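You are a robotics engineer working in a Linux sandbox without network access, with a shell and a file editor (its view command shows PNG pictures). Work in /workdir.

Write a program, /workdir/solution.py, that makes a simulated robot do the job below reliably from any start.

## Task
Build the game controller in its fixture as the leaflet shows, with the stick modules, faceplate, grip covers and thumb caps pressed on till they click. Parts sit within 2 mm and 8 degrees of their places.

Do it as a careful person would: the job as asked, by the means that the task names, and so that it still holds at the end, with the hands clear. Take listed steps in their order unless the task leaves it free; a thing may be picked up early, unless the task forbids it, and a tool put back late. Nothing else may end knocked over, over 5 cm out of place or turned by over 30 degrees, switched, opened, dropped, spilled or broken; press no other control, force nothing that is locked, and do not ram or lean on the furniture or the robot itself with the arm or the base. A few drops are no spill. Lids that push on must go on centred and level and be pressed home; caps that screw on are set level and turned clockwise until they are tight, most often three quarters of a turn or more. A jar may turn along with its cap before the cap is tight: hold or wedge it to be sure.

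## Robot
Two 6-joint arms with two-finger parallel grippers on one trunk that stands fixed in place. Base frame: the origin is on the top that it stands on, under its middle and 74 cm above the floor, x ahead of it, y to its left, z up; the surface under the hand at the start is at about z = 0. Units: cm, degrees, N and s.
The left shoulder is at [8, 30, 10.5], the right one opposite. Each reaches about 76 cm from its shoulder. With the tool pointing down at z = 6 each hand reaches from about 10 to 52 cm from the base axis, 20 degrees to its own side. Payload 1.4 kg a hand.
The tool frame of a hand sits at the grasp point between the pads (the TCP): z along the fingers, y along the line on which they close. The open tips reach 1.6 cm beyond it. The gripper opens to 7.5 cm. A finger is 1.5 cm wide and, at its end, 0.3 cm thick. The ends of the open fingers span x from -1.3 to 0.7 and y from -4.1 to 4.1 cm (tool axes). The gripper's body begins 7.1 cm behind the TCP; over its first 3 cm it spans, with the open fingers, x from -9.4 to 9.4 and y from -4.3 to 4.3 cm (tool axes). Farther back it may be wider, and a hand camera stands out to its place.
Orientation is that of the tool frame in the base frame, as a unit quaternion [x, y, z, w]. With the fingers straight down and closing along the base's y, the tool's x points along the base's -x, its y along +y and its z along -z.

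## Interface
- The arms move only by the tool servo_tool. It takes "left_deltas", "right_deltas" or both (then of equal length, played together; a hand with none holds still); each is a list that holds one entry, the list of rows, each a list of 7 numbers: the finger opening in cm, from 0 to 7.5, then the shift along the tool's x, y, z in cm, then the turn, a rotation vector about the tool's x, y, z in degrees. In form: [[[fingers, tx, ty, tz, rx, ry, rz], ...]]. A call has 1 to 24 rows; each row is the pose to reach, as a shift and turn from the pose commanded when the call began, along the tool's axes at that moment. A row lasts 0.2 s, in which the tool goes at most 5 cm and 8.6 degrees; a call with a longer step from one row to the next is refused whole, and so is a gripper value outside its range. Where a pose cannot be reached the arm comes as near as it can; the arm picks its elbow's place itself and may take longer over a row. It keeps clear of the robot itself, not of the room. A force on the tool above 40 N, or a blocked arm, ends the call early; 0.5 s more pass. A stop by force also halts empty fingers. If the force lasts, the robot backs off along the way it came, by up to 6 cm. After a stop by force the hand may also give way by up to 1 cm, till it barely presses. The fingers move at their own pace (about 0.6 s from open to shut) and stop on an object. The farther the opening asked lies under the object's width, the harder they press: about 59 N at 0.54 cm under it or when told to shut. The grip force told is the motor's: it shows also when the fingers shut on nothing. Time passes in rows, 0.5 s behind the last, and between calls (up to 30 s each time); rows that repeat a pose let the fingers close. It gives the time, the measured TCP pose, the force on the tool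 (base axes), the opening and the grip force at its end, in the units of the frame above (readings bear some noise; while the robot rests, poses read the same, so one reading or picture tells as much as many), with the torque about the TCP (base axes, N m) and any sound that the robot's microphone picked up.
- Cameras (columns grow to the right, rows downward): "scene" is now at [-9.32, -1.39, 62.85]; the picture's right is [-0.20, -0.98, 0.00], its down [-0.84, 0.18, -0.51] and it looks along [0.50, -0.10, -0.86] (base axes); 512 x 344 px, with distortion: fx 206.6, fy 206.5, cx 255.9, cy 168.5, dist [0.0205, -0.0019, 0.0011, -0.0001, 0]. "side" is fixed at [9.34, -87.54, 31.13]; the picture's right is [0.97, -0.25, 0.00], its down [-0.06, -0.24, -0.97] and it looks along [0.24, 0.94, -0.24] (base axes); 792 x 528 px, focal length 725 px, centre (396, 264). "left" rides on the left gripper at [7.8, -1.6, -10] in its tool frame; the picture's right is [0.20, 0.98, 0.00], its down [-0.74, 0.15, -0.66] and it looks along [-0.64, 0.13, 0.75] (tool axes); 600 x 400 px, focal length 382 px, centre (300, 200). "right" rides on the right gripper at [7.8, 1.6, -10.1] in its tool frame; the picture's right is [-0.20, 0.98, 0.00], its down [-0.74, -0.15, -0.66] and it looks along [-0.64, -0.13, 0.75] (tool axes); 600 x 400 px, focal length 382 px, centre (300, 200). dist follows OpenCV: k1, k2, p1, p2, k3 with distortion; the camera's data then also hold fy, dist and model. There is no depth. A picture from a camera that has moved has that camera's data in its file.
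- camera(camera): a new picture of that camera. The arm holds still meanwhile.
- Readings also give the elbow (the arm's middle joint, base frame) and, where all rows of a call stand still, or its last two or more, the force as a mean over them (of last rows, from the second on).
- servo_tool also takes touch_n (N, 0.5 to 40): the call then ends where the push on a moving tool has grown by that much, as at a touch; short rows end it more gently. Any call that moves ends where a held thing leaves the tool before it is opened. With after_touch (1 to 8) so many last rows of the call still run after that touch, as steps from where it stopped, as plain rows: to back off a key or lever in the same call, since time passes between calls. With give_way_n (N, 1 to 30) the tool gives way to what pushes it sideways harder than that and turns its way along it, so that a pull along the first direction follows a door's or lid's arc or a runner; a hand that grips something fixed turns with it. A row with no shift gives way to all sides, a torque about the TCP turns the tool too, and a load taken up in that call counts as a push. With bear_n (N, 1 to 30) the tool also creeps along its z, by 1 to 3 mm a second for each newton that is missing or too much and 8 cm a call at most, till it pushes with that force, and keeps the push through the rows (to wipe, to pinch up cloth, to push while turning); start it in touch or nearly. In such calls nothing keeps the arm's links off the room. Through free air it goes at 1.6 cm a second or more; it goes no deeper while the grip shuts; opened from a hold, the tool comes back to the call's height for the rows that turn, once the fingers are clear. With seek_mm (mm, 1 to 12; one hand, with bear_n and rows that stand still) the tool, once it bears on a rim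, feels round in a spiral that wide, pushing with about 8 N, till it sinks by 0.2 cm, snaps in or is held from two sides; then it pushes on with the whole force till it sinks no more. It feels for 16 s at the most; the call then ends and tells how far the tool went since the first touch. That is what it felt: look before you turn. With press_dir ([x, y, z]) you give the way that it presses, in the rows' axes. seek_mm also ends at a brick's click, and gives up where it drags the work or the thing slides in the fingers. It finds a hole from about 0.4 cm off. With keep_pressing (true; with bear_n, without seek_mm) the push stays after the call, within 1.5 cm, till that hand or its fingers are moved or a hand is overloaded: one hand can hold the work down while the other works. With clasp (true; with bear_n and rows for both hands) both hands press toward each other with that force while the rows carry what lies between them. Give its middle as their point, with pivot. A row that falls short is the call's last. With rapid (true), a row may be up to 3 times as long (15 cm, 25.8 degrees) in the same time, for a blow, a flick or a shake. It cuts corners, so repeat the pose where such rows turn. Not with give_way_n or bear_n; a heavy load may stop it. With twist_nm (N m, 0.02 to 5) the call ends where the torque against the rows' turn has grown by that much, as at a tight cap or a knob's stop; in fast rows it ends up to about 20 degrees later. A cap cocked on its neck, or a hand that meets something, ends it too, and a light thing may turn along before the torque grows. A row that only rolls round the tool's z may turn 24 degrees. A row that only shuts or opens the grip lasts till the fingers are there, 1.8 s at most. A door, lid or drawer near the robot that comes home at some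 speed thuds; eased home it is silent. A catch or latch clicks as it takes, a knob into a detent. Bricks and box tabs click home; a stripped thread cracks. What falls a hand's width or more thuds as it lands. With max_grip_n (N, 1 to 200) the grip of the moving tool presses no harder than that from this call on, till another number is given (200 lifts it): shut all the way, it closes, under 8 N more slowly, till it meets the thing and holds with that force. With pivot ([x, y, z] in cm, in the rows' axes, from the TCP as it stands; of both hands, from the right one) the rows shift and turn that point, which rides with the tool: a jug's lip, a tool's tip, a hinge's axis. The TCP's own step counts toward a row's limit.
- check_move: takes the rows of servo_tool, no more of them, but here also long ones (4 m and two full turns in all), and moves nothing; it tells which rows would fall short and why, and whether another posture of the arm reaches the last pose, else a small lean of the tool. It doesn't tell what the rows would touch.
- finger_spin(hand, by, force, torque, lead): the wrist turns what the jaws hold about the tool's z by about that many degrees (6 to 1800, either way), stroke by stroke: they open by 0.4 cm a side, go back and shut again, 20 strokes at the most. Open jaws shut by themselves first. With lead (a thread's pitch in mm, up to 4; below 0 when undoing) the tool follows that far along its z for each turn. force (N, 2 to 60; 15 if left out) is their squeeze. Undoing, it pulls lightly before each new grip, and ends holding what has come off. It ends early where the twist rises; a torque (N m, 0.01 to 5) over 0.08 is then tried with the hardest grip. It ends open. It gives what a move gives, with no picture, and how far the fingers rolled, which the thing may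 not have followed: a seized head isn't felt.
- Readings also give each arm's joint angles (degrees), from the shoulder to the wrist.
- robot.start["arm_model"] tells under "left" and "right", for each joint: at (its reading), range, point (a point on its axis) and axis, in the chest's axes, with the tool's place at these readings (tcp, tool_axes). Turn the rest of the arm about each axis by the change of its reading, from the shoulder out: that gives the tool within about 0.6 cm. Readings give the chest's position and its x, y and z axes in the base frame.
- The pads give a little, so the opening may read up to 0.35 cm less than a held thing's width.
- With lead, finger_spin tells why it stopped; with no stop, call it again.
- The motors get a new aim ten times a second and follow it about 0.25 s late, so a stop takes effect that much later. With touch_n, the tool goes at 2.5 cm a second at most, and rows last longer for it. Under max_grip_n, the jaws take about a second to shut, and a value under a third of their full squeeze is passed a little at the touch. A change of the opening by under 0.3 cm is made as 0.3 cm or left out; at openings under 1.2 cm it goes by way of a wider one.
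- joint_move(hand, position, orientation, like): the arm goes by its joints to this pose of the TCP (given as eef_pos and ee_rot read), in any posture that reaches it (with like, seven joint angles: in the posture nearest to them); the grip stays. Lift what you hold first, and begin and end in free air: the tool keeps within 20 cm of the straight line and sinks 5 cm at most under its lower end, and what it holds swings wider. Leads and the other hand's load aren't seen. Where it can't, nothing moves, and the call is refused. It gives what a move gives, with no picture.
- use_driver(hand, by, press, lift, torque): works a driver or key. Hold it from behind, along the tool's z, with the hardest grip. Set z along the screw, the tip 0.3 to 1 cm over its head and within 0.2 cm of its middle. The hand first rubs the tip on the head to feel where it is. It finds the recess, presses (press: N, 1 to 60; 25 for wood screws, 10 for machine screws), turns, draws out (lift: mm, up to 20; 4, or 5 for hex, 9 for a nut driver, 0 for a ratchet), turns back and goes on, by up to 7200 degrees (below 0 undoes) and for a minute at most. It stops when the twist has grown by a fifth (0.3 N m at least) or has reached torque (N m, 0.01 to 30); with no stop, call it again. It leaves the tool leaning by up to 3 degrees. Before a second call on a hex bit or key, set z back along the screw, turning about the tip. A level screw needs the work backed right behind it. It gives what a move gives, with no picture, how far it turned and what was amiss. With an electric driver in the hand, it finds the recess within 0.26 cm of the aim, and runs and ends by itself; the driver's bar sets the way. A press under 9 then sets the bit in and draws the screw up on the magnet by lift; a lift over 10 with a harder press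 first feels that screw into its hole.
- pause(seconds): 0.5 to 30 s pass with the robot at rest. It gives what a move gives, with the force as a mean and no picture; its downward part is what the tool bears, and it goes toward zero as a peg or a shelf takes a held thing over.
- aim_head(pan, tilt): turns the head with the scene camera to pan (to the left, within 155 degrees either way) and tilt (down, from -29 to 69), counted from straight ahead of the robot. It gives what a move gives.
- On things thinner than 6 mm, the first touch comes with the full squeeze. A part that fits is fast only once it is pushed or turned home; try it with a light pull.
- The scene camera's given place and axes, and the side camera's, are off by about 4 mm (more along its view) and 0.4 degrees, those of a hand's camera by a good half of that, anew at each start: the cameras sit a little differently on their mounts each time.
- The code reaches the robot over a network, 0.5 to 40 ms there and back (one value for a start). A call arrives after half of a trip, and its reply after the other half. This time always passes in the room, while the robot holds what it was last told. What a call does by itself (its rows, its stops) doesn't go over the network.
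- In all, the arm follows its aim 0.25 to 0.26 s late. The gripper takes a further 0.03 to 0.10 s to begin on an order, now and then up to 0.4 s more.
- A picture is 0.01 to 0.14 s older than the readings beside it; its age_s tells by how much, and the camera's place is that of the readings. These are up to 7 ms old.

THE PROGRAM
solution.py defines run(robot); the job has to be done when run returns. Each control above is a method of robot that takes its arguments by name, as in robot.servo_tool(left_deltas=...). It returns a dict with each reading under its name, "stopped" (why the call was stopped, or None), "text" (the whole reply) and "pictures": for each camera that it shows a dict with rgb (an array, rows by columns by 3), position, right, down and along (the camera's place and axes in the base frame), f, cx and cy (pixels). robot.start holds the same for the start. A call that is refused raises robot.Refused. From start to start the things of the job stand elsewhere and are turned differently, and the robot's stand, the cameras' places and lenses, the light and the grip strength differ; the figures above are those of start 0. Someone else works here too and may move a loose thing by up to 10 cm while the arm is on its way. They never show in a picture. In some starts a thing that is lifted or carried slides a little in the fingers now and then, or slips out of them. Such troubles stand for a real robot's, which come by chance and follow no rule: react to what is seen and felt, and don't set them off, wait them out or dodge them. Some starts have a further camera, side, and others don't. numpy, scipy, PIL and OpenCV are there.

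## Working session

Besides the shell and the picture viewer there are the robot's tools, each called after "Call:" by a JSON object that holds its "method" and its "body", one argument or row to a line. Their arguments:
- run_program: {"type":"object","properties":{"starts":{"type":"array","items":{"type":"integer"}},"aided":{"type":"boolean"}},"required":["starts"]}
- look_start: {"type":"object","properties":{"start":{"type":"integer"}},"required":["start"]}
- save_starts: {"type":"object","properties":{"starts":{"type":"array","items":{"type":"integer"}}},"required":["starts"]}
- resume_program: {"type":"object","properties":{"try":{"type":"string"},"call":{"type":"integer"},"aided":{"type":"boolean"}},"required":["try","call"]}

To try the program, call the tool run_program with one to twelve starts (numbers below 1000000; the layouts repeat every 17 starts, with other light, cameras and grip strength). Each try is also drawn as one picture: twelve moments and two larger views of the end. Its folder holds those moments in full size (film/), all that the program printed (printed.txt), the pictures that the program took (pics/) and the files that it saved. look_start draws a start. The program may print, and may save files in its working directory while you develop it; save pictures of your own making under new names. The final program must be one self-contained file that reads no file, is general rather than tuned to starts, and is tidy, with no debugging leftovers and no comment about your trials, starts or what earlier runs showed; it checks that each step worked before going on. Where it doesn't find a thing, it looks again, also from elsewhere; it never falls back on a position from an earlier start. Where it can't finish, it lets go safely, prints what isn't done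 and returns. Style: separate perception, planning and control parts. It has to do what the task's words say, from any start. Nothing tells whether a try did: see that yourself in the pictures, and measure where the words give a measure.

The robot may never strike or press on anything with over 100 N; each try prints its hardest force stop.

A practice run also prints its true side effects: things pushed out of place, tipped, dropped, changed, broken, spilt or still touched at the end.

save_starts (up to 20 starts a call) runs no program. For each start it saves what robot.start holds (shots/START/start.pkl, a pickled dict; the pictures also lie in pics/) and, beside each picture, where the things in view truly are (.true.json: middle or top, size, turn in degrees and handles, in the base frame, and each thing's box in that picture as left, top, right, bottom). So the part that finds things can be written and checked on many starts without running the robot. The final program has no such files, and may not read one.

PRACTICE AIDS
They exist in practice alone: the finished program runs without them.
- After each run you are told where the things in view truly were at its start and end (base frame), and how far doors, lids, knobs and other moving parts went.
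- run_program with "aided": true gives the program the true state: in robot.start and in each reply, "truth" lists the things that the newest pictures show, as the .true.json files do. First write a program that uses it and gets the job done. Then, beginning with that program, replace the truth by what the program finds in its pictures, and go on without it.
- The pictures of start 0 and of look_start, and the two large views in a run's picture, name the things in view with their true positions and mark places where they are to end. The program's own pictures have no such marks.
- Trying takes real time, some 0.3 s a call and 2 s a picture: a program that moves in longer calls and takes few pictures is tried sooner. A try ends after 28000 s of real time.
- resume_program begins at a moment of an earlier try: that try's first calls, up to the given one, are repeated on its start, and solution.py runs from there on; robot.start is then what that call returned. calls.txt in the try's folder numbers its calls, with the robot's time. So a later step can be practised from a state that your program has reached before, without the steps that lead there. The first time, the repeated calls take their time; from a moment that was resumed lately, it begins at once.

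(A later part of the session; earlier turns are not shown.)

```bash
cd /workdir; cat src/48_finding.py src/49_holding.py
```

```text
# =====================================================================================
# Perception, part 5: finding the trays and the parts
# =====================================================================================

TABLE_TONE = tones_of(TABLE)


def likeness(tones, paints):
    """How well tones agree, from 0 to 1, with a paint or with one paint for each of them, matt or in a sheen."""
    best = 0.0
    for sheen, credit in ((0, 1.0), (35, 0.8)):
        wanted = tones_of(np.add(paints, sheen)) - TABLE_TONE
        colourful = np.hypot(wanted[..., 1] - 0.2, wanted[..., 2])
        miss = tones - wanted
        light = (miss[..., 0] + 0.1 + 0.15 * colourful) / (0.55 + 0.45 * colourful)
        tint = (miss[..., 1] ** 2 + miss[..., 2] ** 2) / (0.12 + 0.38 * colourful) ** 2
        best = np.maximum(best, credit / (1 + (light ** 2 + tint) ** 3))
    return best


def in_camera(view, items):
    return [(mesh, inv(view.camera) @ at) for mesh, at in items]


def unexplained(view, items):
    """Pixels that show neither the bare table nor a tray nor one of these known things."""
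    drawing = Drawing(view, in_camera(view, items), (0, 0, view.width, view.height), view.up)
    drawn = drawing.face > 0
    drawn[drawn] = likeness(view.tones[drawn], drawing.paints[drawing.face[drawn]]) > 0.2
    return view.busy & ~grown(drawn, 2) & ~view.hidden


def level_doubt(at, across, up, lean, turn):
    """Covariance, in a thing's frame, of errors across and up the table, in lean and in turn."""
    return carried_doubt(pose(rotation=at[:3, :3].T), spread(across, across, up, lean, lean, turn))


def locate(views, mesh, expected, doubt, others=(), stages=Fit.FINE, at=None):
    """Pose and covariance of a mesh from several pictures, with its edges' support in each."""
    prior = np.linalg.inv(doubt)
    at = expected if at is None else at
    information, pull, fits = prior.copy(), np.zeros(6), []
    for view in views:
        seen = inv(view.camera) @ at
        camera_doubt = carried_doubt(inv(seen), CAMERA_DOUBT)
        fit = Fit(view, mesh, seen, np.linalg.inv(information) + camera_doubt, in_camera(view, others), stages)
        gained, pulled = weakened(fit.information, fit.pull, camera_doubt)
        information, pull = information + gained, pull + pulled + gained @ twist_of(inv(expected) @ at)
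        at = expected @ step_of(np.linalg.solve(information, pull))
        fits.append(fit)
    return at, np.linalg.inv(information), fits


def best_views(views, points, count):
    """The views that show most of these points from nearest by."""
    middle = points.mean(0)
    merits = np.array([view.sample(view.hidden, points)[1].mean() ** 3 * view.quality(middle)
                       / np.linalg.norm(view.camera[:3, 3] - middle) for view in views])
    return [views[k] for k in np.argsort(-merits)[:count] if merits[k] > 0.25 * merits.max()]


def find_trays(views):
    """Poses of the trays: where the pictures have a tray's colour within a tray's outline, but not round it."""
    votes, weights = np.zeros((2,) + GROUND.shape[:2], np.float32)
    for view in views:
        labels, shown = view.sample(view.surfaces, GROUND + (0, 0, TRAY_FLOOR))
        weight = shown * view.quality(GROUND)
        votes += weight * np.array([0, -1, 1])[labels]
        weights += weight
    votes /= weights + 0.1
    x, y = np.mgrid[-32:33, -32:33] * COARSE
    scores = []
    for yaw in range(-90, 90, 3):
        beyond = (np.abs(apply(flat(yaw=-yaw), np.dstack([x, y, 0 * x]))[..., :2]) - np.ptp(TRAY.points, axis=0)[:2] / 2).max(-1)
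        within, around = beyond < 0, (beyond > 0) & (beyond < 1.5)
        scores.append(cv2.filter2D(votes, -1, (within / within.sum() - around / around.sum()).astype(np.float32)))
    trays = []
    for column, row in peaks(np.max(scores, 0), 3, 36):
        options = np.array(scores)[:, row, column]
        if options.max() > 0.7:
            at = flat(*GROUND[row, column], -90 + 3 * options.argmax())
            for stages in (Fit.ROUGH, Fit.FINE):
                at = locate(best_views(views, apply(at, TRAY.points), 5), TRAY, at, spread(0.4, 0.4, 0.01, 0.02, 0.02, 2), (), stages)[0]
            trays.append(at)
    return trays


def line_directions(image, faint):
    """Each pixel's edge direction, as a vector at twice its angle. That is of unit length unless the edge is faint."""
    x, y = (cv2.Sobel(image, -1, *axis) / 8 for axis in ((1, 0), (0, 1)))
    return np.dstack([(x * x - y * y).sum(2), 2 * (x * y).sum(2)]) / ((x * x + y * y).sum(2, keepdims=True) + faint ** 2)


class Patch:
    """The piece of a view round a place, shrunk, with maps of how like a shape's paints it looks."""

    def __init__(self, view, fresh, shape, place):
        local = apply(inv(view.camera), place)
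        length = shape.size * view.f / local[2]
        self.view, self.shape, self.scale = view, shape, min(1.0, max(20.0, 4 * shape.size) / length)
        side = int(2.6 * length * self.scale) + 8
        corner = view.project(local) - side / 2 / self.scale
        self.window, self.f, self.centre = (0, 0, side, side), view.f * self.scale, (view.centre - corner) * self.scale
        shrink = np.c_[self.scale * np.eye(2), -corner * self.scale]
        tones, fresh, self.shown, distinct = (cv2.warpAffine(layer.astype(np.float32), shrink, (side, side)) for layer in
                                              (view.tones, fresh, ~view.hidden, (view.surfaces == 0) | (view.tones[..., 0] < -0.3)))
        self.likes = np.array([likeness(tones, paint) * fresh for paint in shape.paints], np.float32)
        self.beyond = self.likes.max(0) * distinct
        self.lines = fresh[..., None] * line_directions(tones * np.float32((1, 2, 2)), 0.04)

    project, rays = View.project, View.rays

    def match(self, at, slide=True):
        """How well a drawing at this pose matches, at its best shift, and the pose so shifted."""
        seen = inv(self.view.camera) @ at
        drawing = Drawing(self, [(self.shape.mesh, seen)], self.window, self.view.up)
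        drawn = drawing.face > 0
        ring = grown(drawn, 3) & ~grown(drawn, 1)
        if not drawn.any():
            return 0.0, at
        x, y, width, height = cv2.boundingRect(ring.astype(np.uint8))
        box = np.s_[y:y + height, x:x + width]

        def summed(image, mask):
            return cv2.matchTemplate(image if slide else image[box], mask[box].astype(np.float32), cv2.TM_CCORR)

        paint = np.abs(drawing.paints[:, None] - self.shape.paints).sum(-1).argmin(1)[drawing.face]
        drawn &= ~drawing.mirrors[drawing.face]
        within = sum(summed(like, drawn & (paint == k)) for k, like in enumerate(self.likes))
        score = (within / np.maximum(summed(self.shown, drawn), 0.6 * drawn.sum())
                 - summed(self.beyond, ring) / np.maximum(summed(self.shown, ring), 0.6 * ring.sum()))
        if slide:
            relief = np.dstack([drawing.face > 0, 0.4 * drawing.normals[drawing.face], drawing.paints[drawing.face] / 200])
            lines = line_directions(cv2.GaussianBlur(relief.astype(np.float32), (0, 0), 0.7), 0.1)
            score = 0.5 * score + summed(self.lines, lines) / (lines ** 2).sum()
        _, best, _, (column, row) = cv2.minMaxLoc(score)
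        if not slide:
            return best, at
        middle = apply(at, self.shape.middle)
        pixel = self.view.project(apply(seen, self.shape.middle)) + np.array([column - x, row - y]) / self.scale
        return best, pose(self.view.point_at(pixel, middle[2]) - middle) @ at


class Search:
    """Looks for parts in some pictures, among what the known things don't explain."""

    STEP = 0.25

    def __init__(self, world, views, without=None, near=None, radius=None):
        self.world, self.views, self.without, self.floors = world, views, without, world.floors()
        known = world.items(without) + [(TRAY_RIM, tray) for tray in world.trays]
        self.fresh = {view: unexplained(view, known) for view in views}
        low, high = ((0, -75), (72, 75)) if near is None else (near[:2] - radius, near[:2] + radius)
        x, y = np.mgrid[low[0]:high[0]:self.STEP, low[1]:high[1]:self.STEP]
        self.grid = np.dstack([x, y, 0 * x])
        self.grid[..., 2] = self.floors[cells_of(self.grid)] + 0.8
        self.allowed = (world.backdrop[cells_of(self.grid, COARSE)] < 2.5) & (world.mounts[cells_of(self.grid)] == 0)
        self.weights, self.samples = np.zeros(x.shape), []
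        for view in views:
            layers, shown = view.sample(np.dstack([view.tones, self.fresh[view]]), self.grid)
            weight = shown * view.quality(self.grid)
            self.weights += weight
            chosen = (weight > 0) & (layers[..., 3] > 0)
            self.samples.append((chosen, layers[chosen, :3], weight[chosen]))

    def places(self, shape, count):
        """Places where the pictures agree on a blot of a shape's paints and size."""
        heat = np.zeros(self.weights.shape)
        for chosen, tones, weight in self.samples:
            heat[chosen] += weight * np.max([likeness(tones, paint) for paint in shape.paints], 0)
        heat /= self.weights + 0.15
        width = np.sqrt(shape.extent[:2].prod()) / self.STEP
        heat = cv2.morphologyEx(cv2.GaussianBlur(heat, (0, 0), 0.3 * width), cv2.MORPH_TOPHAT, disc(int(width) + 3))
        heat = (heat - cv2.GaussianBlur(heat, (0, 0), width)) * self.allowed
        found = peaks(heat, count, int(0.6 * shape.size / self.STEP) + 2)
        return [self.grid[row, column] for column, row in found if heat[row, column] > max(0.06, 0.25 * heat.max())]

    def resting(self, shape, at, firmly=True):
        """The pose set down on what lies under it, and how far the part may be from that."""
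        under = self.floors[cells_of(apply(at, np.vstack([shape.hull, (shape.hull + shape.middle) / 2])))]
        at = flat(z=np.median(under) + shape.stand * firmly - lowest(at, shape.hull)) @ at
        if not firmly:
            return at, level_doubt(at, 0.5, 0.5, 12, 10)
        if shape.stand:
            return at, level_doubt(at, 0.5, 0.6, 3, 8)
        return at, level_doubt(at, 0.5, *((0.05, 0.3) if np.ptp(under) < 0.1 else (0.3, 12)), 8)

    def assess(self, shape, expected, doubt, views):
        """The thing that results from fitting a shape near a pose."""
        middle = apply(expected, shape.middle)
        others = neighbours(self.world, middle, shape.size + 2, self.without)
        at = locate(views[:1], shape.mesh, expected, doubt, others, Fit.ROUGH if shape.size > 4 else Fit.FINE)[0]
        at, doubt, fits = locate(views, shape.mesh, expected, doubt, others, at=at)
        scores = [fit.support + Patch(view, self.fresh[view], shape, middle).match(view.camera @ fit.at, False)[0]
                  for view, fit in zip(views, fits)]
        return Thing(shape, at, doubt, np.mean(scores) / 2)

    def recognise(self, shape, place, rests, firmly=True):
        """The likeliest thing of this shape at a place, lying in one of these ways."""
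        views = best_views(self.views, place + 0.4 * (shape.hull - shape.middle) @ np.diag([1, 1, 0]), 3)
        if not views:
            return Thing(shape, flat(*place[:2]) @ rests[0])
        patch, options = Patch(views[0], self.fresh[views[0]], shape, place), []
        for rest in rests:
            period = 360 // len(shape.turns) if abs(rest[2, 2]) > 0.999 else 360
            for yaw in range(0, period, 8 if shape.size > 10 else 15):
                options.append(patch.match(self.resting(shape, flat(*place[:2], 0, yaw) @ rest, firmly)[0]))
        options.sort(key=lambda option: -option[0])
        chosen = [options[0][1]]
        for score, at in options:
            if score > max(0.25, options[0][0] - 0.2) and all(turned_apart(shape, at, other) > 35 - shape.size for other in chosen):
                chosen.append(at)
        things = [self.assess(shape, *self.resting(shape, at, firmly), views) for at in chosen[:min(3 + len(rests), 12)]]
        return max(things, key=lambda thing: thing.score + 0.06 * (tilt_of(thing.at) < 30))

    def examine(self, shape, place):
        """The likeliest thing of this shape at a place, however it lies."""
        thing = self.recognise(shape, place, shape.rests)
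        if thing.score < 0.68:
            leaning = self.recognise(shape, place, shape.tumbles, False)
            if leaning.score > thing.score + 0.08:
                return leaning
        return thing


def overlap(one, other):
    """Whether two things can't both be there."""
    return any((np.abs(apply(inv(a.at), b.middle) - a.shape.middle) < a.shape.extent / 2 + 0.2 + 1.5 * np.abs(a.at[2, :3])).all()
               for a, b in ((one, other), (other, one)))


def identify(world, views, wanted, near=None, radius=None):
    """Adds to the world those of the wanted shapes that the pictures show: large ones and upright ones first.

    Poor matches are kept as hints.
    """
    wanted = list(wanted)
    for smallest, rests, least in ((5, 1, 0.5), (0, 1, 0.55), (0, None, 0.45)):
        shapes = {shape: wanted.count(shape) for shape in wanted if shape.size > smallest}
        if not shapes:
            continue
        search = Search(world, views, None, near, radius)
        found = [search.recognise(shape, place, shape.rests[:rests]) for shape, count in shapes.items()
                 for place in search.places(shape, 6 + count)]
        for thing in sorted(found, key=lambda thing: -thing.score):
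            if thing.score > least and thing.shape in wanted and not any(overlap(thing, other) for other in world.loose):
                world.loose.append(thing)
                wanted.remove(thing.shape)
            elif thing.score > 0.15 and rests is None:
                world.hints.append(thing)
    return wanted
# =====================================================================================
# Perception, part 6: a part in the hand, and its seat
# =====================================================================================


def neighbours(world, place, reach, without=None):
    """Meshes and poses of the known things that come near a place."""
    return [(mesh, at) for mesh, at in world.items(without) + [(TRAY, tray) for tray in world.trays]
            if np.linalg.norm(at[:2, 3] - place[:2]) < 0.7 * mesh.size + reach]


def follow_up(view, world, thing, across):
    """The pose of a thing that may have shifted a little over the table, and its edges' support."""
    others = neighbours(world, thing.middle, thing.shape.size + 2, thing)
    doubt = thing.doubt + level_doubt(thing.at, across, 0.02, 0.1, 10 * across)
    at, _, (fit,) = locate([view], thing.shape.mesh, thing.at, doubt, others, Fit.ROUGH if across > 0.15 else Fit.FINE)
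    return view.camera @ fit.at, fit.support


def paint_shares(view, shape, mesh, poses, others):
    """For poses of a mesh in the camera's frame: the pixels that show it, and how like the shape's paints all pixels look."""
    x0, y0, x1, y1 = window = view.window(np.vstack([apply(at, mesh.points) for at in poses]), 2)
    if x1 <= x0 or y1 <= y0:
        raise Trouble("the %s is out of sight" % shape.name)
    drawings = (Drawing(view, [(mesh, at)] + in_camera(view, others), window, view.up) for at in poses)
    masks = [(drawing.owners[drawing.face] == 0) & ~view.hidden[y0:y1, x0:x1] for drawing in drawings]
    return masks, np.max([likeness(view.tones[y0:y1, x0:x1], paint) for paint in shape.paints], 0)


class Hold:
    """A thing between an arm's fingers, with its pose in the tool frame."""

    def __init__(self, arm, thing, grasp, view, world):
        """The view shows the fingers shut on the thing while that still stands where it stood."""
        self.arm, self.thing, self.shape, self.width = arm, thing, thing.shape, float(grasp.widths)
        self.mesh = self.shape.mesh.moved(np.diag([self.shape.squeeze, 1, 1, 1]))
        turns = inv(view.tool) @ thing.at @ self.shape.turns
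        was = turns[np.argmax(np.einsum("kij,ji->k", turns[:, :3, :3], grasp.tools[:3, :3]))]
        pad = pose(PAD_SPOT)
        free = twist_of(inv(pad) @ was @ grasp.tools @ pad) * (1, 0, 1, 0, 1, 0)
        self.pose = pad @ step_of(free) @ inv(pad) @ inv(grasp.tools)
        doubt = level_doubt(view.tool @ self.pose, 0.15, 0.02, 0.1, 0.1) + self.pad_doubt(spread(0, 0, 0, 0.7, 1.5, 1.0))
        fit = self.fit(view, neighbours(world, thing.middle, self.shape.size + 2, thing), doubt, Fit.ROUGH)
        self.pose = self.first_pose = view.mount @ fit.at
        self.support = fit.support

    def pad_doubt(self, covariance):
        return carried_doubt(inv(self.pose) @ pose(PAD_SPOT), covariance)

    def fit(self, view, others, doubt, stages):
        return Fit(view, self.mesh, inv(view.mount) @ self.pose, doubt, in_camera(view, others), stages)

    def track(self, view, others):
        """Looks whether the thing sits in the fingers as it did, and finds its new pose if it has slid."""
        least = spread(0.01, 0.01, 0.01, 0.2, 0.2, 0.2)
        sinking = np.r_[0.4 * view.tool[2, :3] * (1, 0, 1), 0, 0, 0]
        still = self.fit(view, others, self.pad_doubt(least), Fit.FINE[1:])
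        doubt, best = self.pad_doubt(least + spread(0.1, 0, 0.1, 0, 6, 0) + np.outer(sinking, sinking)), 0.12
        for slid in [self.fit(view, others, doubt, stages) for stages in (Fit.FINE, Fit.WIDE)]:
            (old, new), like = paint_shares(view, self.shape, self.mesh, (still.at, slid.at), others)
            paint = ((like - 0.5) * (new * 1.0 - old)).sum() / max((new != old).sum(), 20)
            slide = twist_of(inv(still.at) @ slid.at)
            gain = slid.support - still.support + 0.15 * paint - 0.005 * slide @ np.linalg.solve(doubt, slide)
            if gain > best and paint > -0.3:
                self.pose, best = view.mount @ slid.at, gain
                LOG('SLID', round(still.support, 2), round(slid.support, 2), round(paint, 2), slide)  #D
        self.support = still.support + best * (best > 0.12)
        LOG('track', round(still.support, 2))  #D
        moved = twist_of(pose(-PAD_SPOT) @ self.pose @ inv(self.first_pose) @ pose(PAD_SPOT))
        if np.linalg.norm(moved[:3]) > 0.8 or abs(moved[4]) > 25:
            raise Trouble("the %s has slid too far in the fingers" % self.shape.name)

    def points(self):
        """Points of the fingers and the thing, in the tool frame."""
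        corners = self.shape.hull[::max(1, len(self.shape.hull) // 24)]
        return np.vstack([hand_points(self.width)[::3], apply(self.pose, np.vstack([corners, corners / 2]))])


def sight_fixture(view, world, others):
    """The fixture's pose by this picture, in the frame in which the arm reckoned its camera."""
    seen = inv(view.camera) @ world.fixture
    fit = Fit(view, world.assembly(), seen, carried_doubt(inv(seen), 4 * CAMERA_DOUBT), in_camera(view, others), Fit.ROUGH)
    if fit.support < 0.35:
        raise Trouble("the fixture is not seen where it was")
    SHOW(view, fit)  #D
    return view.camera @ fit.at


def sight_in_seat(view, world, thing, step):
    """The thing as it lies in a step's seat by this picture, with a score that tells if it is there at all."""
    fixture = sight_fixture(view, world, [(thing.shape.mesh, thing.at)])
    others = [(world.assembly(), fixture)]
    turns = step.seat @ thing.shape.turns
    seat = turns[np.argmax(np.einsum("kij,ij->k", turns[:, :3, :3], (inv(world.fixture) @ thing.at)[:3, :3]))]
    fit = Fit(view, thing.shape.mesh, inv(view.camera) @ fixture @ seat, spread(0.04, 0.04, 0.3, 2, 2, 3), in_camera(view, others), Fit.ROUGH)
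    (shown,), like = paint_shares(view, thing.shape, thing.shape.mesh, [fit.at], others)
    paint = like[shown].sum() / max(shown.sum(), 50)
    SHOW(view, fit)  #D
    LOG('CHECK', round(fit.support, 2), round(paint, 2), twist_of(inv(inv(view.camera) @ fixture @ seat) @ fit.at))  #D
    return Thing(thing.shape, world.fixture @ inv(fixture) @ view.camera @ fit.at, fit.covariance, fit.support * min(paint / 0.6, 1.0))
```

```bash
cd /workdir; cat src/50_space.py src/55_grasps.py
```

```text
# =====================================================================================
# Planning, part 1: the room that the arms have
# =====================================================================================

DOWN = np.diag([-1.0, 1.0, -1.0])
PART_HEIGHT = 2.0


def finger_points():
    points = []
    for z in (TIP, 1.2, 0.8, 0.3, -0.3, -1.2, -2.2, -3.3, -5.2, -7.6):
        back, front, inner, outer = (np.interp(z, FINGER_SECTIONS[:, 0], column) for column in FINGER_SECTIONS.T[1:])
        count = 2 + int((front - back) / (0.35 if z > -1 else 1.2))
        points += [(x, y, z) for x in np.linspace(back, front, count) for y in (inner, outer)]
    return np.array(points)


FINGER_POINTS = finger_points()
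BODY_POINTS = np.array([(x, y, z) for z in (-7.1, -10.0, -13.0) for x in np.linspace(-9.4, 9.4, 7) for y in (-4.3, 0, 4.3)])
HAND_BALLS = np.array([(x, y, -6.6, 1.1) for x in (-7, 0) for y in (-6.8, 6.8)] + [(0, 0, 0, 2.9), (-4.5, 0, -17, 3.6)])


def hand_points(opening):
    one = FINGER_POINTS + (0, opening / 2, 0)
    return np.vstack([one, one * (1, -1, 1)])


class Space:
    """One arm's room: the table's height map, grown by margins for fingers, hand and links, and the robot's body."""

    def __init__(self, arm, other, heights):
        coarse = heights.reshape(CELLS[0] // 5, 5, CELLS[1] // 5, 5).max((1, 3))
        self.close = cv2.dilate(heights, disc(2)), CELL
        self.near = cv2.dilate(coarse, disc(2)), COARSE
        self.far = cv2.dilate(coarse, disc(9)), COARSE
        tool, joints, _ = other.chain.forward(other.park)
        spine = np.vstack([joints[0] * (1, 1, 0), joints[1:4], tool[:3, 3]])
        self.arm, self.capsules = arm, [(np.zeros(3), np.array([0, 0, TALL]), 2.0), *zip(spine, spine[1:], (5, 5, 5, 11))]

    @staticmethod
    def over(layer, points):
        """How far the lowest of each set of points is above a layer."""
        heights, size = layer
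        return (points[..., 2] - heights[cells_of(points, size)]).min(-1)

    def gaps(self, q, tools):
        """Roughly how far the arm keeps from the robot's body; far below zero if its bulk meets the things."""
        read, joints, _ = self.arm.chain.forward(q)
        links = np.concatenate([joints[..., 2:, :], (joints[..., 1:3, :] + joints[..., 2:4, :]) / 2], -2)
        balls = np.vstack([HAND_BALLS, np.r_[self.arm.calibration.mount[:3, 3] - (0.3, 0, 1), 2.1]])
        hand, (base, shoulder, elbow) = carried(read, balls[:, :3]), (joints[..., k:k + 1, :] for k in range(3))
        gaps = [distances(hand, a, b) - radius - balls[:, 3] for a, b, radius in
                [(base * (1, 1, 0), shoulder, 4.6), (shoulder, elbow, 4.7)] + self.capsules]
        gaps += [distances(links, a, b) - radius - 4.0 for a, b, radius in self.capsules]
        clear = (self.over(self.near, carried(tools, BODY_POINTS)) > 1.0) & (self.over(self.far, links) > 5.0)
        return np.where(clear, np.concatenate(gaps, -1).min(-1), -TALL)

    def is_free(self, q, points, margin=1.2):
        """Whether the arm, with these points in its hand, has room to travel at these readings."""
        tools = self.arm.calibration.tool(q)
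        points = carried(tools, points)
        room = np.minimum(self.over(self.near, points), points[..., 2].min(-1) - PART_HEIGHT)
        return (room > margin) & (self.gaps(q, tools) > 2 * margin - 1)

    def routes(self, goal, points):
        """Ways to a goal through free air, as joint waypoints, the plainest first."""
        arm = self.arm

        def raised(q, height):
            lifted, reached = arm.calibration.joints(flat(z=height) @ arm.calibration.tool(q))
            return [lifted] if reached else []

        def drawn_in(q):
            return [np.r_[q[0], arm.park[1:5], q[5]]]

        def ways():
            yield []
            for height in (2, 4, 8):
                yield from (raised(arm.q, height) + raised(goal, height), raised(arm.q, height), raised(goal, height))
            for out, back in product(([], raised(arm.q, 3)), ([], raised(goal, 3))):
                for between in (drawn_in(arm.q), drawn_in(goal), drawn_in(arm.q) + drawn_in(goal)):
                    yield out + between + back
            chance = np.random.default_rng(0)
            for k in range(400):
                near = [q + chance.uniform(0, 0.8) * (drawn_in(q)[0] - q) + chance.normal(0, 10, 6) for q in (arm.q, goal)]
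                yield raised(arm.q, 2)[:k % 2] + list(np.clip(near, arm.chain.low + 5, arm.chain.high - 5)) + raised(goal, 2)[:k // 2 % 2]

        for way in ways():
            stops = np.array([arm.q, *way, goal])
            path = np.vstack([np.linspace(a, b, 2 + int(np.abs(b - a).max() / 1.5)) for a, b in zip(stops, stops[1:])])
            places = arm.calibration.tool(path)[:, :3, 3]
            from_ends = np.minimum(*(np.linalg.norm(places - places[k], axis=1) for k in (0, -1)))
            free = self.is_free(path, points, np.minimum(from_ends / 3, 1.5))
            leaving = np.logical_and.accumulate(~free & (places[:, 2] - places[0, 2] >= 0.7 * from_ends))
            if (free | leaving | (from_ends < 1.0)).all():
                yield list(stops[1:])


def attitudes(yaws, pitches, rolls=(0,)):
    """Tool orientations: turned from pointing down, and leaning away from the camera by the pitch."""
    return np.array([rot((0, 0, yaw)) @ rot((0, -pitch, 0)) @ rot((roll, 0, 0)) @ DOWN
                     for yaw in yaws for pitch in pitches for roll in rolls])


def viewpoints(arm, space, point, distances, turns, row=0.18):
    """Readings and tool poses at which the hand's camera has a point in front of the fingers."""
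    sight = apply(arm.calibration.camera(), np.outer(distances, unit(np.array([0.0, -row, 1.0]))))
    tools = np.tile(np.eye(4), (len(turns), len(sight), 1, 1))
    tools[..., :3, :3] = turns[:, None]
    tools[..., :3, 3] = point - sight @ np.swapaxes(turns, 1, 2)
    q, reached = arm.calibration.joints(tools.reshape(-1, 4, 4))
    q, tools = q[reached], tools.reshape(-1, 4, 4)[reached]
    free = space.is_free(q, hand_points(7.5)[::3])
    return q[free], tools[free]


def shown_well(view, cameras, points):
    """How well, from 0 to 1, cameras like this view's show points on the table."""
    offsets = points - cameras[:, None, :3, 3]
    local = offsets @ cameras[:, :3, :3]
    x, y = np.moveaxis(np.clip(view.project(local), 0, (view.width - 1, view.height - 1)).astype(int), -1, 0)
    masked = grown(view.hidden | np.pad(np.zeros((view.height - 2, view.width - 2), bool), 1, constant_values=True), 12)
    return ~masked[y, x] * looks_from(-offsets)


def plan_survey(spaces, view, points, limit, chance):
    """Arms and readings for views that together show these points, each from two sides."""
    turns = attitudes(range(0, 360, 30), (-50, -35, -20, -5, 10), (-25, 0, 25))
    options, quality = [], []
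    for (arm, space), point in product(spaces.items(), chance.permutation(points)[:70]):
        q, tools = viewpoints(arm, space, point, (22, 28, 34), turns[chance.random(len(turns)) < 0.4], row=0.3)
        cameras = tools @ arm.calibration.camera()
        chosen = chance.permutation(np.flatnonzero((cameras[:, 2, 2] < -0.5) & (tools[:, 2, 3] > 6)))[:10]
        options += [(arm, each) for each in q[chosen]]
        quality.append(shown_well(view, cameras[chosen], points))
    quality, need, plan = np.concatenate(quality), np.full(len(points), 2.0), []
    while options and len(plan) < limit:
        gains = (need ** 2 - np.maximum(need - quality, 0) ** 2).sum(1)
        best = gains.argmax()
        if gains[best] < 0.025 * len(points):
            break
        plan.append(options[best])
        need, quality[best] = np.maximum(need - quality[best], 0), 0
    return plan
# =====================================================================================
# Planning, part 2: which arm takes a part, how, and where it puts it
# =====================================================================================

PAD_SPOT = np.array([0.02, 0.0, TIP - 0.25])
STEEPEST_LEAN = 50


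class Grasps:
    """Ways to pinch a shape: tool poses in the part's frame, each with a width and a cost."""

    def __init__(self, tools, widths, costs):
        self.tools, self.widths, self.costs = tools, widths, costs

    def __getitem__(self, chosen):
        return Grasps(self.tools[chosen], self.widths[chosen], self.costs[chosen])


@lru_cache(None)
def grasps_of(shape):
    """All the pinches of a shape, at any lean about the closing line, that keep the fingers off the rest of it."""
    body = np.concatenate([shape.mesh.edges[:, 0] * share + shape.mesh.edges[:, 1] * (1 - share) for share in (0, 0.3, 0.5, 0.7)])
    options = []
    for x, y, direction, width, heights, handicap in shape.pinches:
        flips = (0, 180) if len(shape.turns) == 1 else (0,)
        for height, flip, lean, offset in product(heights, flips, range(-180, 180, 10), (0, -0.3, 0.3)):
            turn = rot((0, 0, direction - 90 + flip)) @ rot((0, -lean, 0)) @ DOWN
            tool = pose((x, y, height), turn) @ pose(-PAD_SPOT - (offset, 0, 0))
            along, across, deep = apply(inv(tool), body).T
            back, front = (np.interp(deep, FINGER_SECTIONS[:, 0], FINGER_SECTIONS[:, k]) for k in (1, 2))
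            struck = (np.abs(across) > width / 2 + 0.15) & (deep < TIP + 0.15) & (along > back - 0.15) & (along < front + 0.15)
            if not struck.any():
                options.append((tool, width, handicap + 2 * (height - heights[0]) + 3 * abs(offset)))
    return Grasps(*map(np.array, zip(*options)))


def handling_costs(arm, space, tools, openings, rise, gap):
    """How awkward it is to come down from a rise to each tool pose; infinite where it can't be done."""
    shape, tools = tools.shape[:-2], tools.reshape(-1, 4, 4)
    openings = np.broadcast_to(openings, shape).ravel()
    costs, gaps = np.full((2, len(tools)), np.inf)
    left = np.flatnonzero((tools[:, 2, 2] < -np.cos(STEEPEST_LEAN * DEG)) & (np.abs(tools[:, 2, 1]) < 0.5))
    for height in (rise, 0):
        q, reached = arm.calibration.joints(flat(z=height) @ tools[left], 5.0)
        left, q = left[reached], q[reached]
        gaps[left] = np.minimum(gaps[left], space.gaps(q, flat(z=height) @ tools[left]))
        left, q = left[gaps[left] > 0], q[gaps[left] > 0]
    points = carried(tools[left], hand_points(0))
    points += tools[left, None, :3, 1] * openings[left, None, None] * np.repeat([0.5, -0.5], len(FINGER_POINTS))[:, None]
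    room, wide_room = (space.over(layer, points) for layer in (space.close, space.near))
    pitch = np.arcsin(-tools[left, 2, 0]) / DEG
    slack = np.minimum(q - arm.chain.low, arm.chain.high - q).min(1)
    body_room = space.over(space.near, carried(tools[left], BODY_POINTS))
    awkward = (((pitch + 8) / 20) ** 2 + (tools[left, 2, 1] / 0.15) ** 2 + np.maximum(15 - slack, 0) / 5
               + np.maximum(0.3 - room, 0) * 4 + 0.5 * (wide_room < 0) + np.maximum(3 - body_room, 0) / 2
               + np.maximum(4.5 - gaps[left], 0))
    costs[left] = np.where(room > gap, awkward, np.inf)
    return costs.reshape(shape)


def pick_costs(arm, space, places, grasps):
    """Costs, by place and grasp, of taking a part there, and the openings with which to come down."""
    tools = places[:, None] @ grasps.tools
    wide = handling_costs(arm, space, tools, grasps.widths + 1.2, 3.0, 0.12)
    narrow, blocked = np.full(wide.shape, np.inf), np.isinf(wide)
    widths = np.broadcast_to(grasps.widths, wide.shape)
    narrow[blocked] = handling_costs(arm, space, tools[blocked], widths[blocked] + 0.5, 3.0, 0.12) + 3
    return np.minimum(wide, narrow), widths + np.where(blocked, 0.5, 1.2)


def seat_costs(arm, space, seats, step, grasps):
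    """Costs, by seat and grasp, of bringing a part into it."""
    tools = (flat(z=step.release) @ seats)[:, None] @ grasps.tools
    return handling_costs(arm, space, tools, grasps.widths + 0.5, step.entry + 2.0, 0.08)


def free_spots(world, heights, shape, arms, count):
    """Flat, empty places on the table or a tray, as handy to both arms as there are."""
    for mesh, at in world.stands:
        raise_to(heights, mesh, at)
    coarse = heights.reshape(CELLS[0] // 5, 5, CELLS[1] // 5, 5).max((1, 3))
    room = disc(int((shape.size / 2 + 2.0) / COARSE))
    free = (cv2.dilate(coarse, room) - cv2.erode(coarse, room) < 0.05) & (coarse < TRAY_FLOOR + 0.05) & (GROUND[..., 0] > 15)
    reach = np.max([np.abs(np.linalg.norm(GROUND[..., :2] - arm.chain.points[0, :2], axis=-1) - 30) for arm in arms], 0)
    found = peaks(np.where(free, -reach, -np.inf), count, 8)
    return [GROUND[row, column] + (0, 0, coarse[row, column]) for column, row in found if free[row, column]]


class Move:
    """An arm's grasp of a thing in its place, and the thing's next pose: in its seat, or else on a detour."""

    def __init__(self, cost, arm, place, grasp, opening, goal, detour):
        self.cost, self.arm, self.place, self.grasp, self.opening = cost, arm, place, grasp, opening
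        self.goal, self.detour, self.tool = goal, detour, place @ grasp.tools


class Planner:
    """Finds the best next move of a thing toward a step's seat."""

    DETOUR = 4.0

    def __init__(self, world, spaces, thing, step, handicaps):
        self.world, self.spaces, self.thing, self.shape = world, spaces, thing, thing.shape
        self.grasps = grasps_of(self.shape)
        self.places = levelled(thing) @ self.shape.turns
        self.seats, self.handicaps = world.fixture @ step.seat @ self.shape.turns, handicaps
        self.picks = {arm: pick_costs(arm, space, self.places, self.grasps) for arm, space in spaces.items()}
        self.seatings = {arm: seat_costs(arm, space, self.seats, step, self.grasps) * 1.5 + self.grasps.costs
                         for arm, space in spaces.items()}

    def move_with(self, arm, onward, goals, detour):
        """The best move of an arm, given the costs after the pick by goal and grasp."""
        costs, openings = self.picks[arm]
        total = costs + onward.min(0) + self.handicaps(arm, self.grasps)
        turn, grasp = np.unravel_index(total.argmin(), total.shape)
        goal = goals[onward[:, grasp].argmin()]
        return Move(total.min(), arm, self.places[turn], self.grasps[grasp], openings[turn, grasp], goal, detour)

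    def handiest_arm(self):
        """The arm that will most likely take the thing."""
        def awkwardness(arm):
            direct = self.move_with(arm, self.seatings[arm], self.seats, False).cost
            reach = np.linalg.norm(self.thing.middle - arm.chain.points[0])
            return min(direct, self.picks[arm][0].min() + 2 * self.DETOUR, 100 + abs(reach - 35))

        return min(self.spaces, key=awkwardness)

    def rule_out(self, move):
        """Drops the picks that turn an arm's hand about as this move does."""
        tools = self.places[:, None] @ self.grasps.tools
        self.picks[move.arm][0][np.einsum("...ij,ij->...", tools[..., :3, :3], move.tool[:3, :3]) > 2.94] = np.inf

    def best(self):
        moves = [self.move_with(arm, onward, self.seats, False) for arm, onward in self.seatings.items()]
        if min(move.cost for move in moves) > 2 * self.DETOUR + 2:
            moves += self.detours()
        move = min(moves, key=lambda move: move.cost)
        return move if np.isfinite(move.cost) else None

    def detours(self):
        """Moves that put the thing down in a better place, upright if that can be done, else more upright."""
        spots = free_spots(self.world, self.world.heights(self.thing), self.shape, self.spaces, 5)
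        places = np.array([flat(*spot, yaw) @ self.shape.rests[0] for spot in spots for yaw in range(0, 360, 30)]).reshape(-1, 4, 4)
        after = np.full(len(places), np.inf)
        for arm, seating in self.seatings.items():
            fit = np.isfinite(seating).any(0)
            costs = pick_costs(arm, self.spaces[arm], places, self.grasps[fit])[0] + seating[:, fit].min(0)
            after = np.minimum(after, costs.min(1, initial=np.inf))
        if self.shape.round:
            after = np.repeat(after.reshape(-1, 12).min(1), 12)
        if np.isinf(after).all():
            return []
        for lean in range(0, max(int(tilt_of(self.thing.at)) - 35, 1), 10):
            leans = [pose(rotation=rot(lean * np.array(axis))) for axis in ((1, 0, 0), (-1, 0, 0), (0, 1, 0), (0, -1, 0))[:4 if lean else 1]]
            leaning = np.concatenate([places @ flat(z=-lowest(turn, self.shape.hull)) @ turn for turn in leans])
            moves = []
            for arm, space in self.spaces.items():
                able = np.isfinite(self.picks[arm][0]).any(0)
                costs = np.full((len(leaning), len(able)), np.inf)
                costs[:, able] = handling_costs(arm, space, leaning[:, None] @ self.grasps.tools[able], self.grasps.widths[able] + 1.2, 3.0, 0.12)
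                costs = 0.5 * costs + np.tile(after, len(leans))[:, None] + self.grasps.costs + self.DETOUR + lean / 3
                moves.append(self.move_with(arm, costs, leaning, True))
            if any(np.isfinite(move.cost) for move in moves):
                return moves
        return []


def plan_push(spaces, point):
    """The arm and tool pose with which shut fingers best push a point down, and where they touch in the tool frame."""
    turns = attitudes(range(0, 360, 15), range(-30, 41, 10))
    touches = np.array([(np.clip(-3 * turn[2, 0], -0.5, 0.5), 0, TIP) for turn in turns])
    tools = np.array([pose(point - turn @ touch, turn) for turn, touch in zip(turns, touches)])
    costs = {arm: handling_costs(arm, space, flat(z=0.4) @ tools, 0.0, 2.5, 0.1) + 8 * tools[:, 2, 0] ** 2 for arm, space in spaces.items()}
    arm = min(costs, key=lambda arm: costs[arm].min())
    best = costs[arm].argmin()
    return (arm, tools[best], touches[best]) if np.isfinite(costs[arm][best]) else None


def levelled(thing):
    """A thing's pose; a round one is spun about its own axis till its y is level."""
    if not thing.shape.round or tilt_of(thing.at) < 3:
        return thing.at
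    return thing.at @ flat(yaw=np.arctan2(thing.at[2, 1], thing.at[2, 0]) / DEG)
```

```bash
cd /workdir; cat src/60_arm.py src/70_bench.py
```

```text
# =====================================================================================
# Control, part 1: moving one soft arm whose joints stick and slip
# =====================================================================================

OPEN = 7.5


class Trouble(Exception):
    """A step did not go as planned."""


def short_rows(reply):
    """The numbers of the rows that a reply tells to be out of reach."""
    listed = re.search(r"row ([\d, ]+)\(row", reply["text"])
    return [int(number) for number in listed[1].split(",")] if listed else []


class Arm:
    """Commands are made in joint space, where friction can be allowed for joint by joint."""

    DRAG = np.array([0.52, 1.17, 0.92, 0.67, 0.72, 0.66])
    BREAKAWAY = np.array([0.85, 1.85, 1.45, 0.9, 0.9, 0.8])
    YIELD = np.array([0.55, 0.7, 0.75, 0.52, 0.5, 0.5])
    SCATTER = 0.07
    STIFFNESS = np.array([1.4, 1.4, 1.4, 0.7, 0.2, 0.2])

    def __init__(self, robot, side):
        start = robot.start
        self.robot, self.side = robot, side
        self.chain = Chain(start["arm_model"][side], pose(start["chest position"], np.array(start["chest axes"]).T))
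        self.calibration = Calibration(self.chain, inv(read_pose(start, side)) @ camera_pose(start["pictures"][side]))
        self.bias = np.array([0.0, -0.1, -0.2, 0.1, 0.0, 0.0])
        self.breakaway = np.array([self.BREAKAWAY, self.BREAKAWAY])
        self.opening, self.lost, self.clicks = OPEN, False, 0
        self.park = self.drawn_in(0)
        self.read(start)
        self.aim = self.q.copy()

    def drawn_in(self, outward):
        """Readings with the hand raised near the base, which is turned outward by an angle."""
        return np.array([outward * np.sign(self.chain.points[0, 1]) * self.chain.axes[0, 2], -5.0, 100.0, 80.0, 90.0, 0.0])

    def read(self, reply):
        self.reply = reply
        self.q = self.chain.joints_of(reply, self.side)
        self.width = reply[self.side + "_grip_width"]
        self.force = np.array(reply[self.side + "_contact_force"], float)

    def tool(self):
        return self.calibration.tool(self.q, self.strain())

    def strain(self):
        return self.aim - self.q - self.bias

    def rest(self):
        """Makes the robot's own aim the pose that it has, so that rows can be counted from there. Says if it did."""
        target = self.chain.forward(self.q)[0]
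        self.aim = self.q.copy()
        try:
            self.read(self.robot.joint_move(hand=self.side, position=target[:3, 3].tolist(),
                                            orientation=Rotation.from_matrix(target[:3, :3]).as_quat().tolist()))
        except self.robot.Refused:
            return False
        return True

    def rows(self, aims):
        steps = inv(self.chain.forward(self.aim)[0]) @ self.chain.forward(aims)[0]
        return np.c_[np.full(len(steps), self.opening), steps[:, :3, 3], rotvec(steps[:, :3, :3])].tolist()

    def send(self, aims, **options):
        """Plays joint aims, one a row, and counts the clicks that are heard."""
        aims = np.array(aims)
        for first in range(0, len(aims), 24):
            part = aims[first:first + 24]
            try:
                self.read(self.robot.servo_tool(**{self.side + "_deltas": [self.rows(part)]}, rapid=True, **options))
            except self.robot.Refused as refusal:
                raise Trouble("a move of the %s arm was refused: %s" % (self.side, refusal))
            self.aim, self.clicks = part[-1], self.clicks + self.reply["text"].count("snap")
            if self.reply["stopped"] or len(part) in short_rows(self.reply):
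                reason = self.reply["stopped"] or "out of reach"
                self.lost = "left the tool" in reason
                self.recover(not self.lost)
                raise Trouble("the %s arm was stopped: %s" % (self.side, reason))

    def recover(self, blocked):
        """After a stop, when the robot's aim is no longer known: rises if need be, and takes a new aim."""
        if not blocked and self.rest():
            return
        for _ in range(3):
            up = read_pose(self.reply, self.side)[2, :3]
            rows = [[self.opening, *(up * height), 0.0, 0.0, 0.0] for height in (1.0, 2.0, 3.0, 3.0)]
            self.read(self.robot.servo_tool(**{self.side + "_deltas": [rows]}))
            if self.rest():
                break

    def look(self):
        picture = self.robot.camera(camera=self.side)["pictures"][self.side]
        return HandView(picture, self.calibration, self.q, self.strain(), self.width)

    def aims_along(self, waypoints, speed, smooth=False):
        """Aims that go through joint waypoints, leading each joint by its friction, and end unstrained."""
        stops, aims, sense = np.vstack([self.q, waypoints]), [], np.zeros(6)
        for leg in [stops] if smooth else zip(stops, stops[1:]):
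            def at(shares):
                return np.transpose([np.interp(shares, np.linspace(0, 1, len(leg)), joint) for joint in np.transpose(leg)])

            tools = self.chain.forward(at(np.linspace(0, 1, 7)))[0]
            length, turning = np.linalg.norm(np.reshape([*map(offset_between, tools, tools[1:])], (-1, 2, 3)), axis=2).sum(0)
            share = np.linspace(0, 1, int(1.3 * max(length, turning / 3.2, np.abs(leg[-1] - leg[0]).max() / 2.5) / speed) + 3)
            path = at(share - 0.6 * np.sin(2 * np.pi * share) / (2 * np.pi))
            for before, after in zip(path, path[1:]):
                sense = np.clip(sense + (after - before) / 0.15, -1, 1)
                aims.append(after + self.bias + self.DRAG * sense)
        return np.array(aims + aims[-1:] * 2 + [stops[-1] + self.bias])

    def follow(self, waypoints, speed=4.0, smooth=False):
        self.send(self.aims_along(waypoints, speed, smooth))

    def would_miss(self, waypoints, then=()):
        """Which of 24 aims, along these waypoints and then at some more, the robot says it would not reach."""
        aims = self.aims_along(waypoints, 2.0)
        aims = np.vstack([aims[np.linspace(0, len(aims) - 2, 25 - len(then)).astype(int)[1:]], *then])
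        try:
            return short_rows(self.robot.check_move(**{self.side + "_deltas": [self.rows(aims)]}))
        except self.robot.Refused:
            return []

    def has_leeway(self, tool):
        """Whether the robot lets the hand come down to a pose, and be nudged there, without meeting its body."""
        above, there = self.calibration.joints(np.array([flat(z=3.0) @ tool, tool]))[0]
        pulls = [q + self.BREAKAWAY * (0, up, out, out, 0, 0) for q in (above, there) for up, out in product((-1, 1), repeat=2)]
        return max(self.would_miss([np.r_[above[0], self.park[1:5], above[5]], above], pulls), default=0) <= 24 - len(pulls)

    def nudge(self, change):
        """Small joint steps, made by a short pull beyond each joint's breakaway."""
        before, sense, moving = self.q, np.sign(change), change != 0
        way = (sense > 0).astype(int), np.arange(6)
        pull = sense * self.breakaway[way] + change / self.YIELD
        self.send([before + self.bias + pull, before + self.bias + change])
        missing = np.clip((change - (self.q - before)) * sense / self.YIELD, -0.3, 0.3)
        self.breakaway[way] += np.where(moving, 0.35 * missing, 0)
        self.breakaway = np.clip(self.breakaway, 0.4 * self.BREAKAWAY, 2.2 * self.BREAKAWAY)

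    def set_fingers(self, opening, **options):
        self.opening, self.lost = min(opening, OPEN), False
        self.send([self.aim], **options)

    def jacobian(self, point):
        """True shift of a point that rides with the tool, and turn, for a degree of each joint."""
        moved = self.calibration.tool(self.q + 0.1 * np.eye(6)) @ inv(self.calibration.tool(self.q))
        return np.vstack([(carried(moved, point[None])[:, 0] - point).T, rotvec(moved[:, :3, :3]).T]) / 0.1

    def shift_to(self, tool, speed=2.0):
        """Goes straight to a tool pose nearby, or as near as the joints allow."""
        start = self.calibration.tool(self.q)
        count = 1 + int(np.linalg.norm(tool[:3, 3] - start[:3, 3]) / 2)
        tools = np.array([start @ step_of(twist_of(inv(start) @ tool) * (k + 1) / count) for k in range(count)])
        self.follow(np.clip(self.calibration.joints(tools)[0], self.chain.low + 2, self.chain.high - 2), speed, smooth=True)

    def rise(self, height, speed=1.0):
        self.shift_to(flat(z=height) @ self.calibration.tool(self.q), speed)

    def trim(self, carried_pose, goal, tolerance, above=0.0, tries=4):
        """Nudges the fewest joints till a pose in the tool frame is at its goal, or a dip above it. Says if it was."""
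        for attempt in range(tries):
            at = self.tool() @ carried_pose
            jacobian = self.jacobian(at[:3, 3])
            along_dip = np.eye(6) - np.outer(jacobian[:, 1] / jacobian[2, 1] * (1, 1, 0, 1, 1, 1), np.eye(6)[2]) * (above > 0)
            error = (along_dip @ offset_between(at, goal) + (0, 0, above, 0, 0, 0)) / tolerance
            jacobian = along_dip @ jacobian / np.array(tolerance)[:, None]
            LOG('trim', np.round(error, 1))  #D
            if error @ error < 1.5:
                return attempt == 0
            options = []
            for chosen in list(product((0, 1), repeat=6))[1:]:
                part = jacobian * chosen
                change = np.linalg.solve(part.T @ part + 0.5 * np.eye(6), part.T @ error)
                options.append((np.sum((part @ change - error) ** 2) + np.sum((part * self.SCATTER) ** 2), change))
            change = min(options, key=lambda option: option[0])[1]
            self.nudge(change / max(1.0, np.abs(change).max() / 1.5))
        return False

    def dip(self, point, depth):
        """Lowers a point by the shoulder alone, while the other joints stick. Returns how far it sank."""
        before, rate = self.q[1], -self.jacobian(point)[2, 1]
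        aim = self.aim.copy()
        aim[1] = before + self.bias[1] + max(self.DRAG[1] + depth / rate, self.breakaway[1, 1] + 0.2)
        self.send([aim] * 2)
        aim[1] = self.q[1] + self.bias[1]
        self.send([aim])
        return (self.q[1] - before) * rate

    def press(self, point, forces=(12, 20, 26, 32)):
        """Pushes a point straight down, harder and harder till something clicks. Says if it did."""
        lead = -self.jacobian(point)[2] / DEG / 100 / self.STIFFNESS
        base, clicks = self.q + self.bias + (0, self.DRAG[1], 0, 0, 0, 0), self.clicks
        for last, force in zip((0, *forces), forces):
            self.send([base + lead * newtons for newtons in (*np.linspace(last, force, 4)[1:], force)])
            LOG('press', force, self.force)  #D
            if self.clicks > clicks:
                break
        self.send([self.aim + share * (self.q + self.bias - self.aim) for share in (0.4, 0.8, 1.0)])
        return self.clicks > clicks
# =====================================================================================
# Control, part 2: getting about the table and looking at it
# =====================================================================================


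class Bench:
    """The two arms and the world. One arm works at a time while the other is parked."""

    def __init__(self, robot):
        self.robot, self.chance = robot, np.random.default_rng(1)
        self.arms = [Arm(robot, side) for side in ("left", "right")]
        self.world, self.working, self.views = None, None, []

    def space(self, arm, without=None):
        return Space(arm, next(other for other in self.arms if other is not arm), self.world.heights(without))

    def take_turn(self, arm):
        if self.working not in (None, arm):
            self.park()

    def travel(self, arm, q, points, without, speed):
        for way in islice(self.space(arm, without).routes(q, points), 5):
            missed = arm.would_miss(way)
            if not missed:
                self.working = arm
                return arm.follow(way, speed)
            LOG('would miss', missed)  #D
            if 24 in missed:
                break
        raise Trouble("the %s arm has no free way" % arm.side)

    def go(self, arm, q, points=hand_points(OPEN)[::3], without=None, speed=4.0):
        """Travels to these readings; the points are those of the fingers and of what they hold."""
        self.take_turn(arm)
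        self.travel(arm, q, points, without, speed)

    def park(self):
        arm = self.working
        for _ in range(3):
            arm.opening = OPEN
            try:
                self.travel(arm, arm.park, hand_points(OPEN)[::3], None, 5.0)
                self.working = None
                return
            except Trouble:
                arm.recover(True)
        raise Trouble("the %s arm can't be parked" % arm.side)

    def get_bearings(self):
        """Finds the fixture and the large things with the head camera, looking past the arms, and parks these."""
        heads = [HeadView(self.robot.start["pictures"]["scene"])]
        for arm in self.arms:
            arm.rest()
        for outward, pans in ((-25, (35, -35)), (0, (-35, 35, 0))):
            for arm in self.arms:
                arm.follow([arm.drawn_in(outward)])
            for pan in pans:
                self.robot.aim_head(pan=pan, tilt=52)
                heads.append(HeadView(self.robot.camera(camera="scene")["pictures"]["scene"]))
        score, fixture = max((spot_fixture(head) for head in (heads[0], *heads[-3:])), key=lambda found: found[0])
        if score < 0.4:
            raise Trouble("the fixture was not found")
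        tone = measure_table_tone(heads, fixture)
        for head in heads:
            head.table_tone = tone
        self.heads = heads  #D
        bases = [arm.chain.points[0] for arm in self.arms]
        self.world = World(fixture, backdrop_heights(heads, fixture, bases), bases)
        for arm in self.arms:
            space = self.space(arm)
            for outward in range(5, 45, 5):
                if not space.is_free(arm.drawn_in(outward + 5), hand_points(OPEN)):
                    break
                arm.park = arm.drawn_in(outward)
            arm.follow([arm.park])

    def calibrate(self, arm, count=10):
        """Learns an arm's errors from views of the bare fixture in postures that differ widely."""
        calibration, fixture, views = arm.calibration, self.world.fixture, []
        space, turns = self.space(arm), attitudes(range(0, 360, 15), range(-30, 46, 15), (-20, 0, 20))
        tried = []
        while len(views) < count and len(tried) < 3 * count:
            rough = len(views) < 2
            q, tools = viewpoints(arm, space, apply(fixture, (0.5, 0, 2)), (26, 32) if rough else (17, 21, 26), turns)
            steepness = -(tools @ calibration.camera())[:, 2, 2]
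            if views:
                merit = 30 * steepness + np.min([np.linalg.norm((q - old) * (1, 1, 1, 1, 1, 0.35), axis=1) for old in tried], 0)
            else:
                merit = 100 * steepness - 0.3 * np.abs(q[:, 4:] - (90, 0)).sum(1) + self.chance.normal(0, 5 * len(tried), len(q))
            merit -= 1000 * np.maximum(0.45 - steepness, 0) + 1000 * (tools[:, 2, 3] < (9 if rough else 5))
            if not len(q):
                break
            tried.append(q[merit.argmax()])
            arm.opening = (OPEN, 4.5, 1.5)[len(views) % 3]
            try:
                self.go(arm, tried[-1])
            except Trouble:
                continue
            view = arm.look()
            fit = search_fixture(view, fixture)
            if fit.support > 0.45:
                views.append(view)
                calibration.learn(view.q, view.strain, fixture @ inv(fit.at), carried_doubt(fit.at, fit.covariance))
                calibration.solve()
        if len(views) < 3:
            raise Trouble("the %s hand's camera did not find the fixture" % arm.side)
        calibration.mount = measure_mount(views)
        calibration.solve()
        for view in views:
            view.place()
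        calibration.table_tone = measure_table_tone(views, fixture)
        self.views += views

    def look_over(self, points, limit):
        """Takes pictures that together show these points of the table."""
        plan = plan_survey({arm: self.space(arm) for arm in self.arms}, self.views[0], points, limit, self.chance)
        views = []
        while plan:
            arm, q = plan.pop(np.argmin([np.abs(q - arm.q).max() + 1000 * (arm is not self.working) for arm, q in plan]))
            arm.opening = OPEN
            try:
                self.go(arm, q)
            except Trouble:
                continue
            views.append(arm.look())
        return views
```

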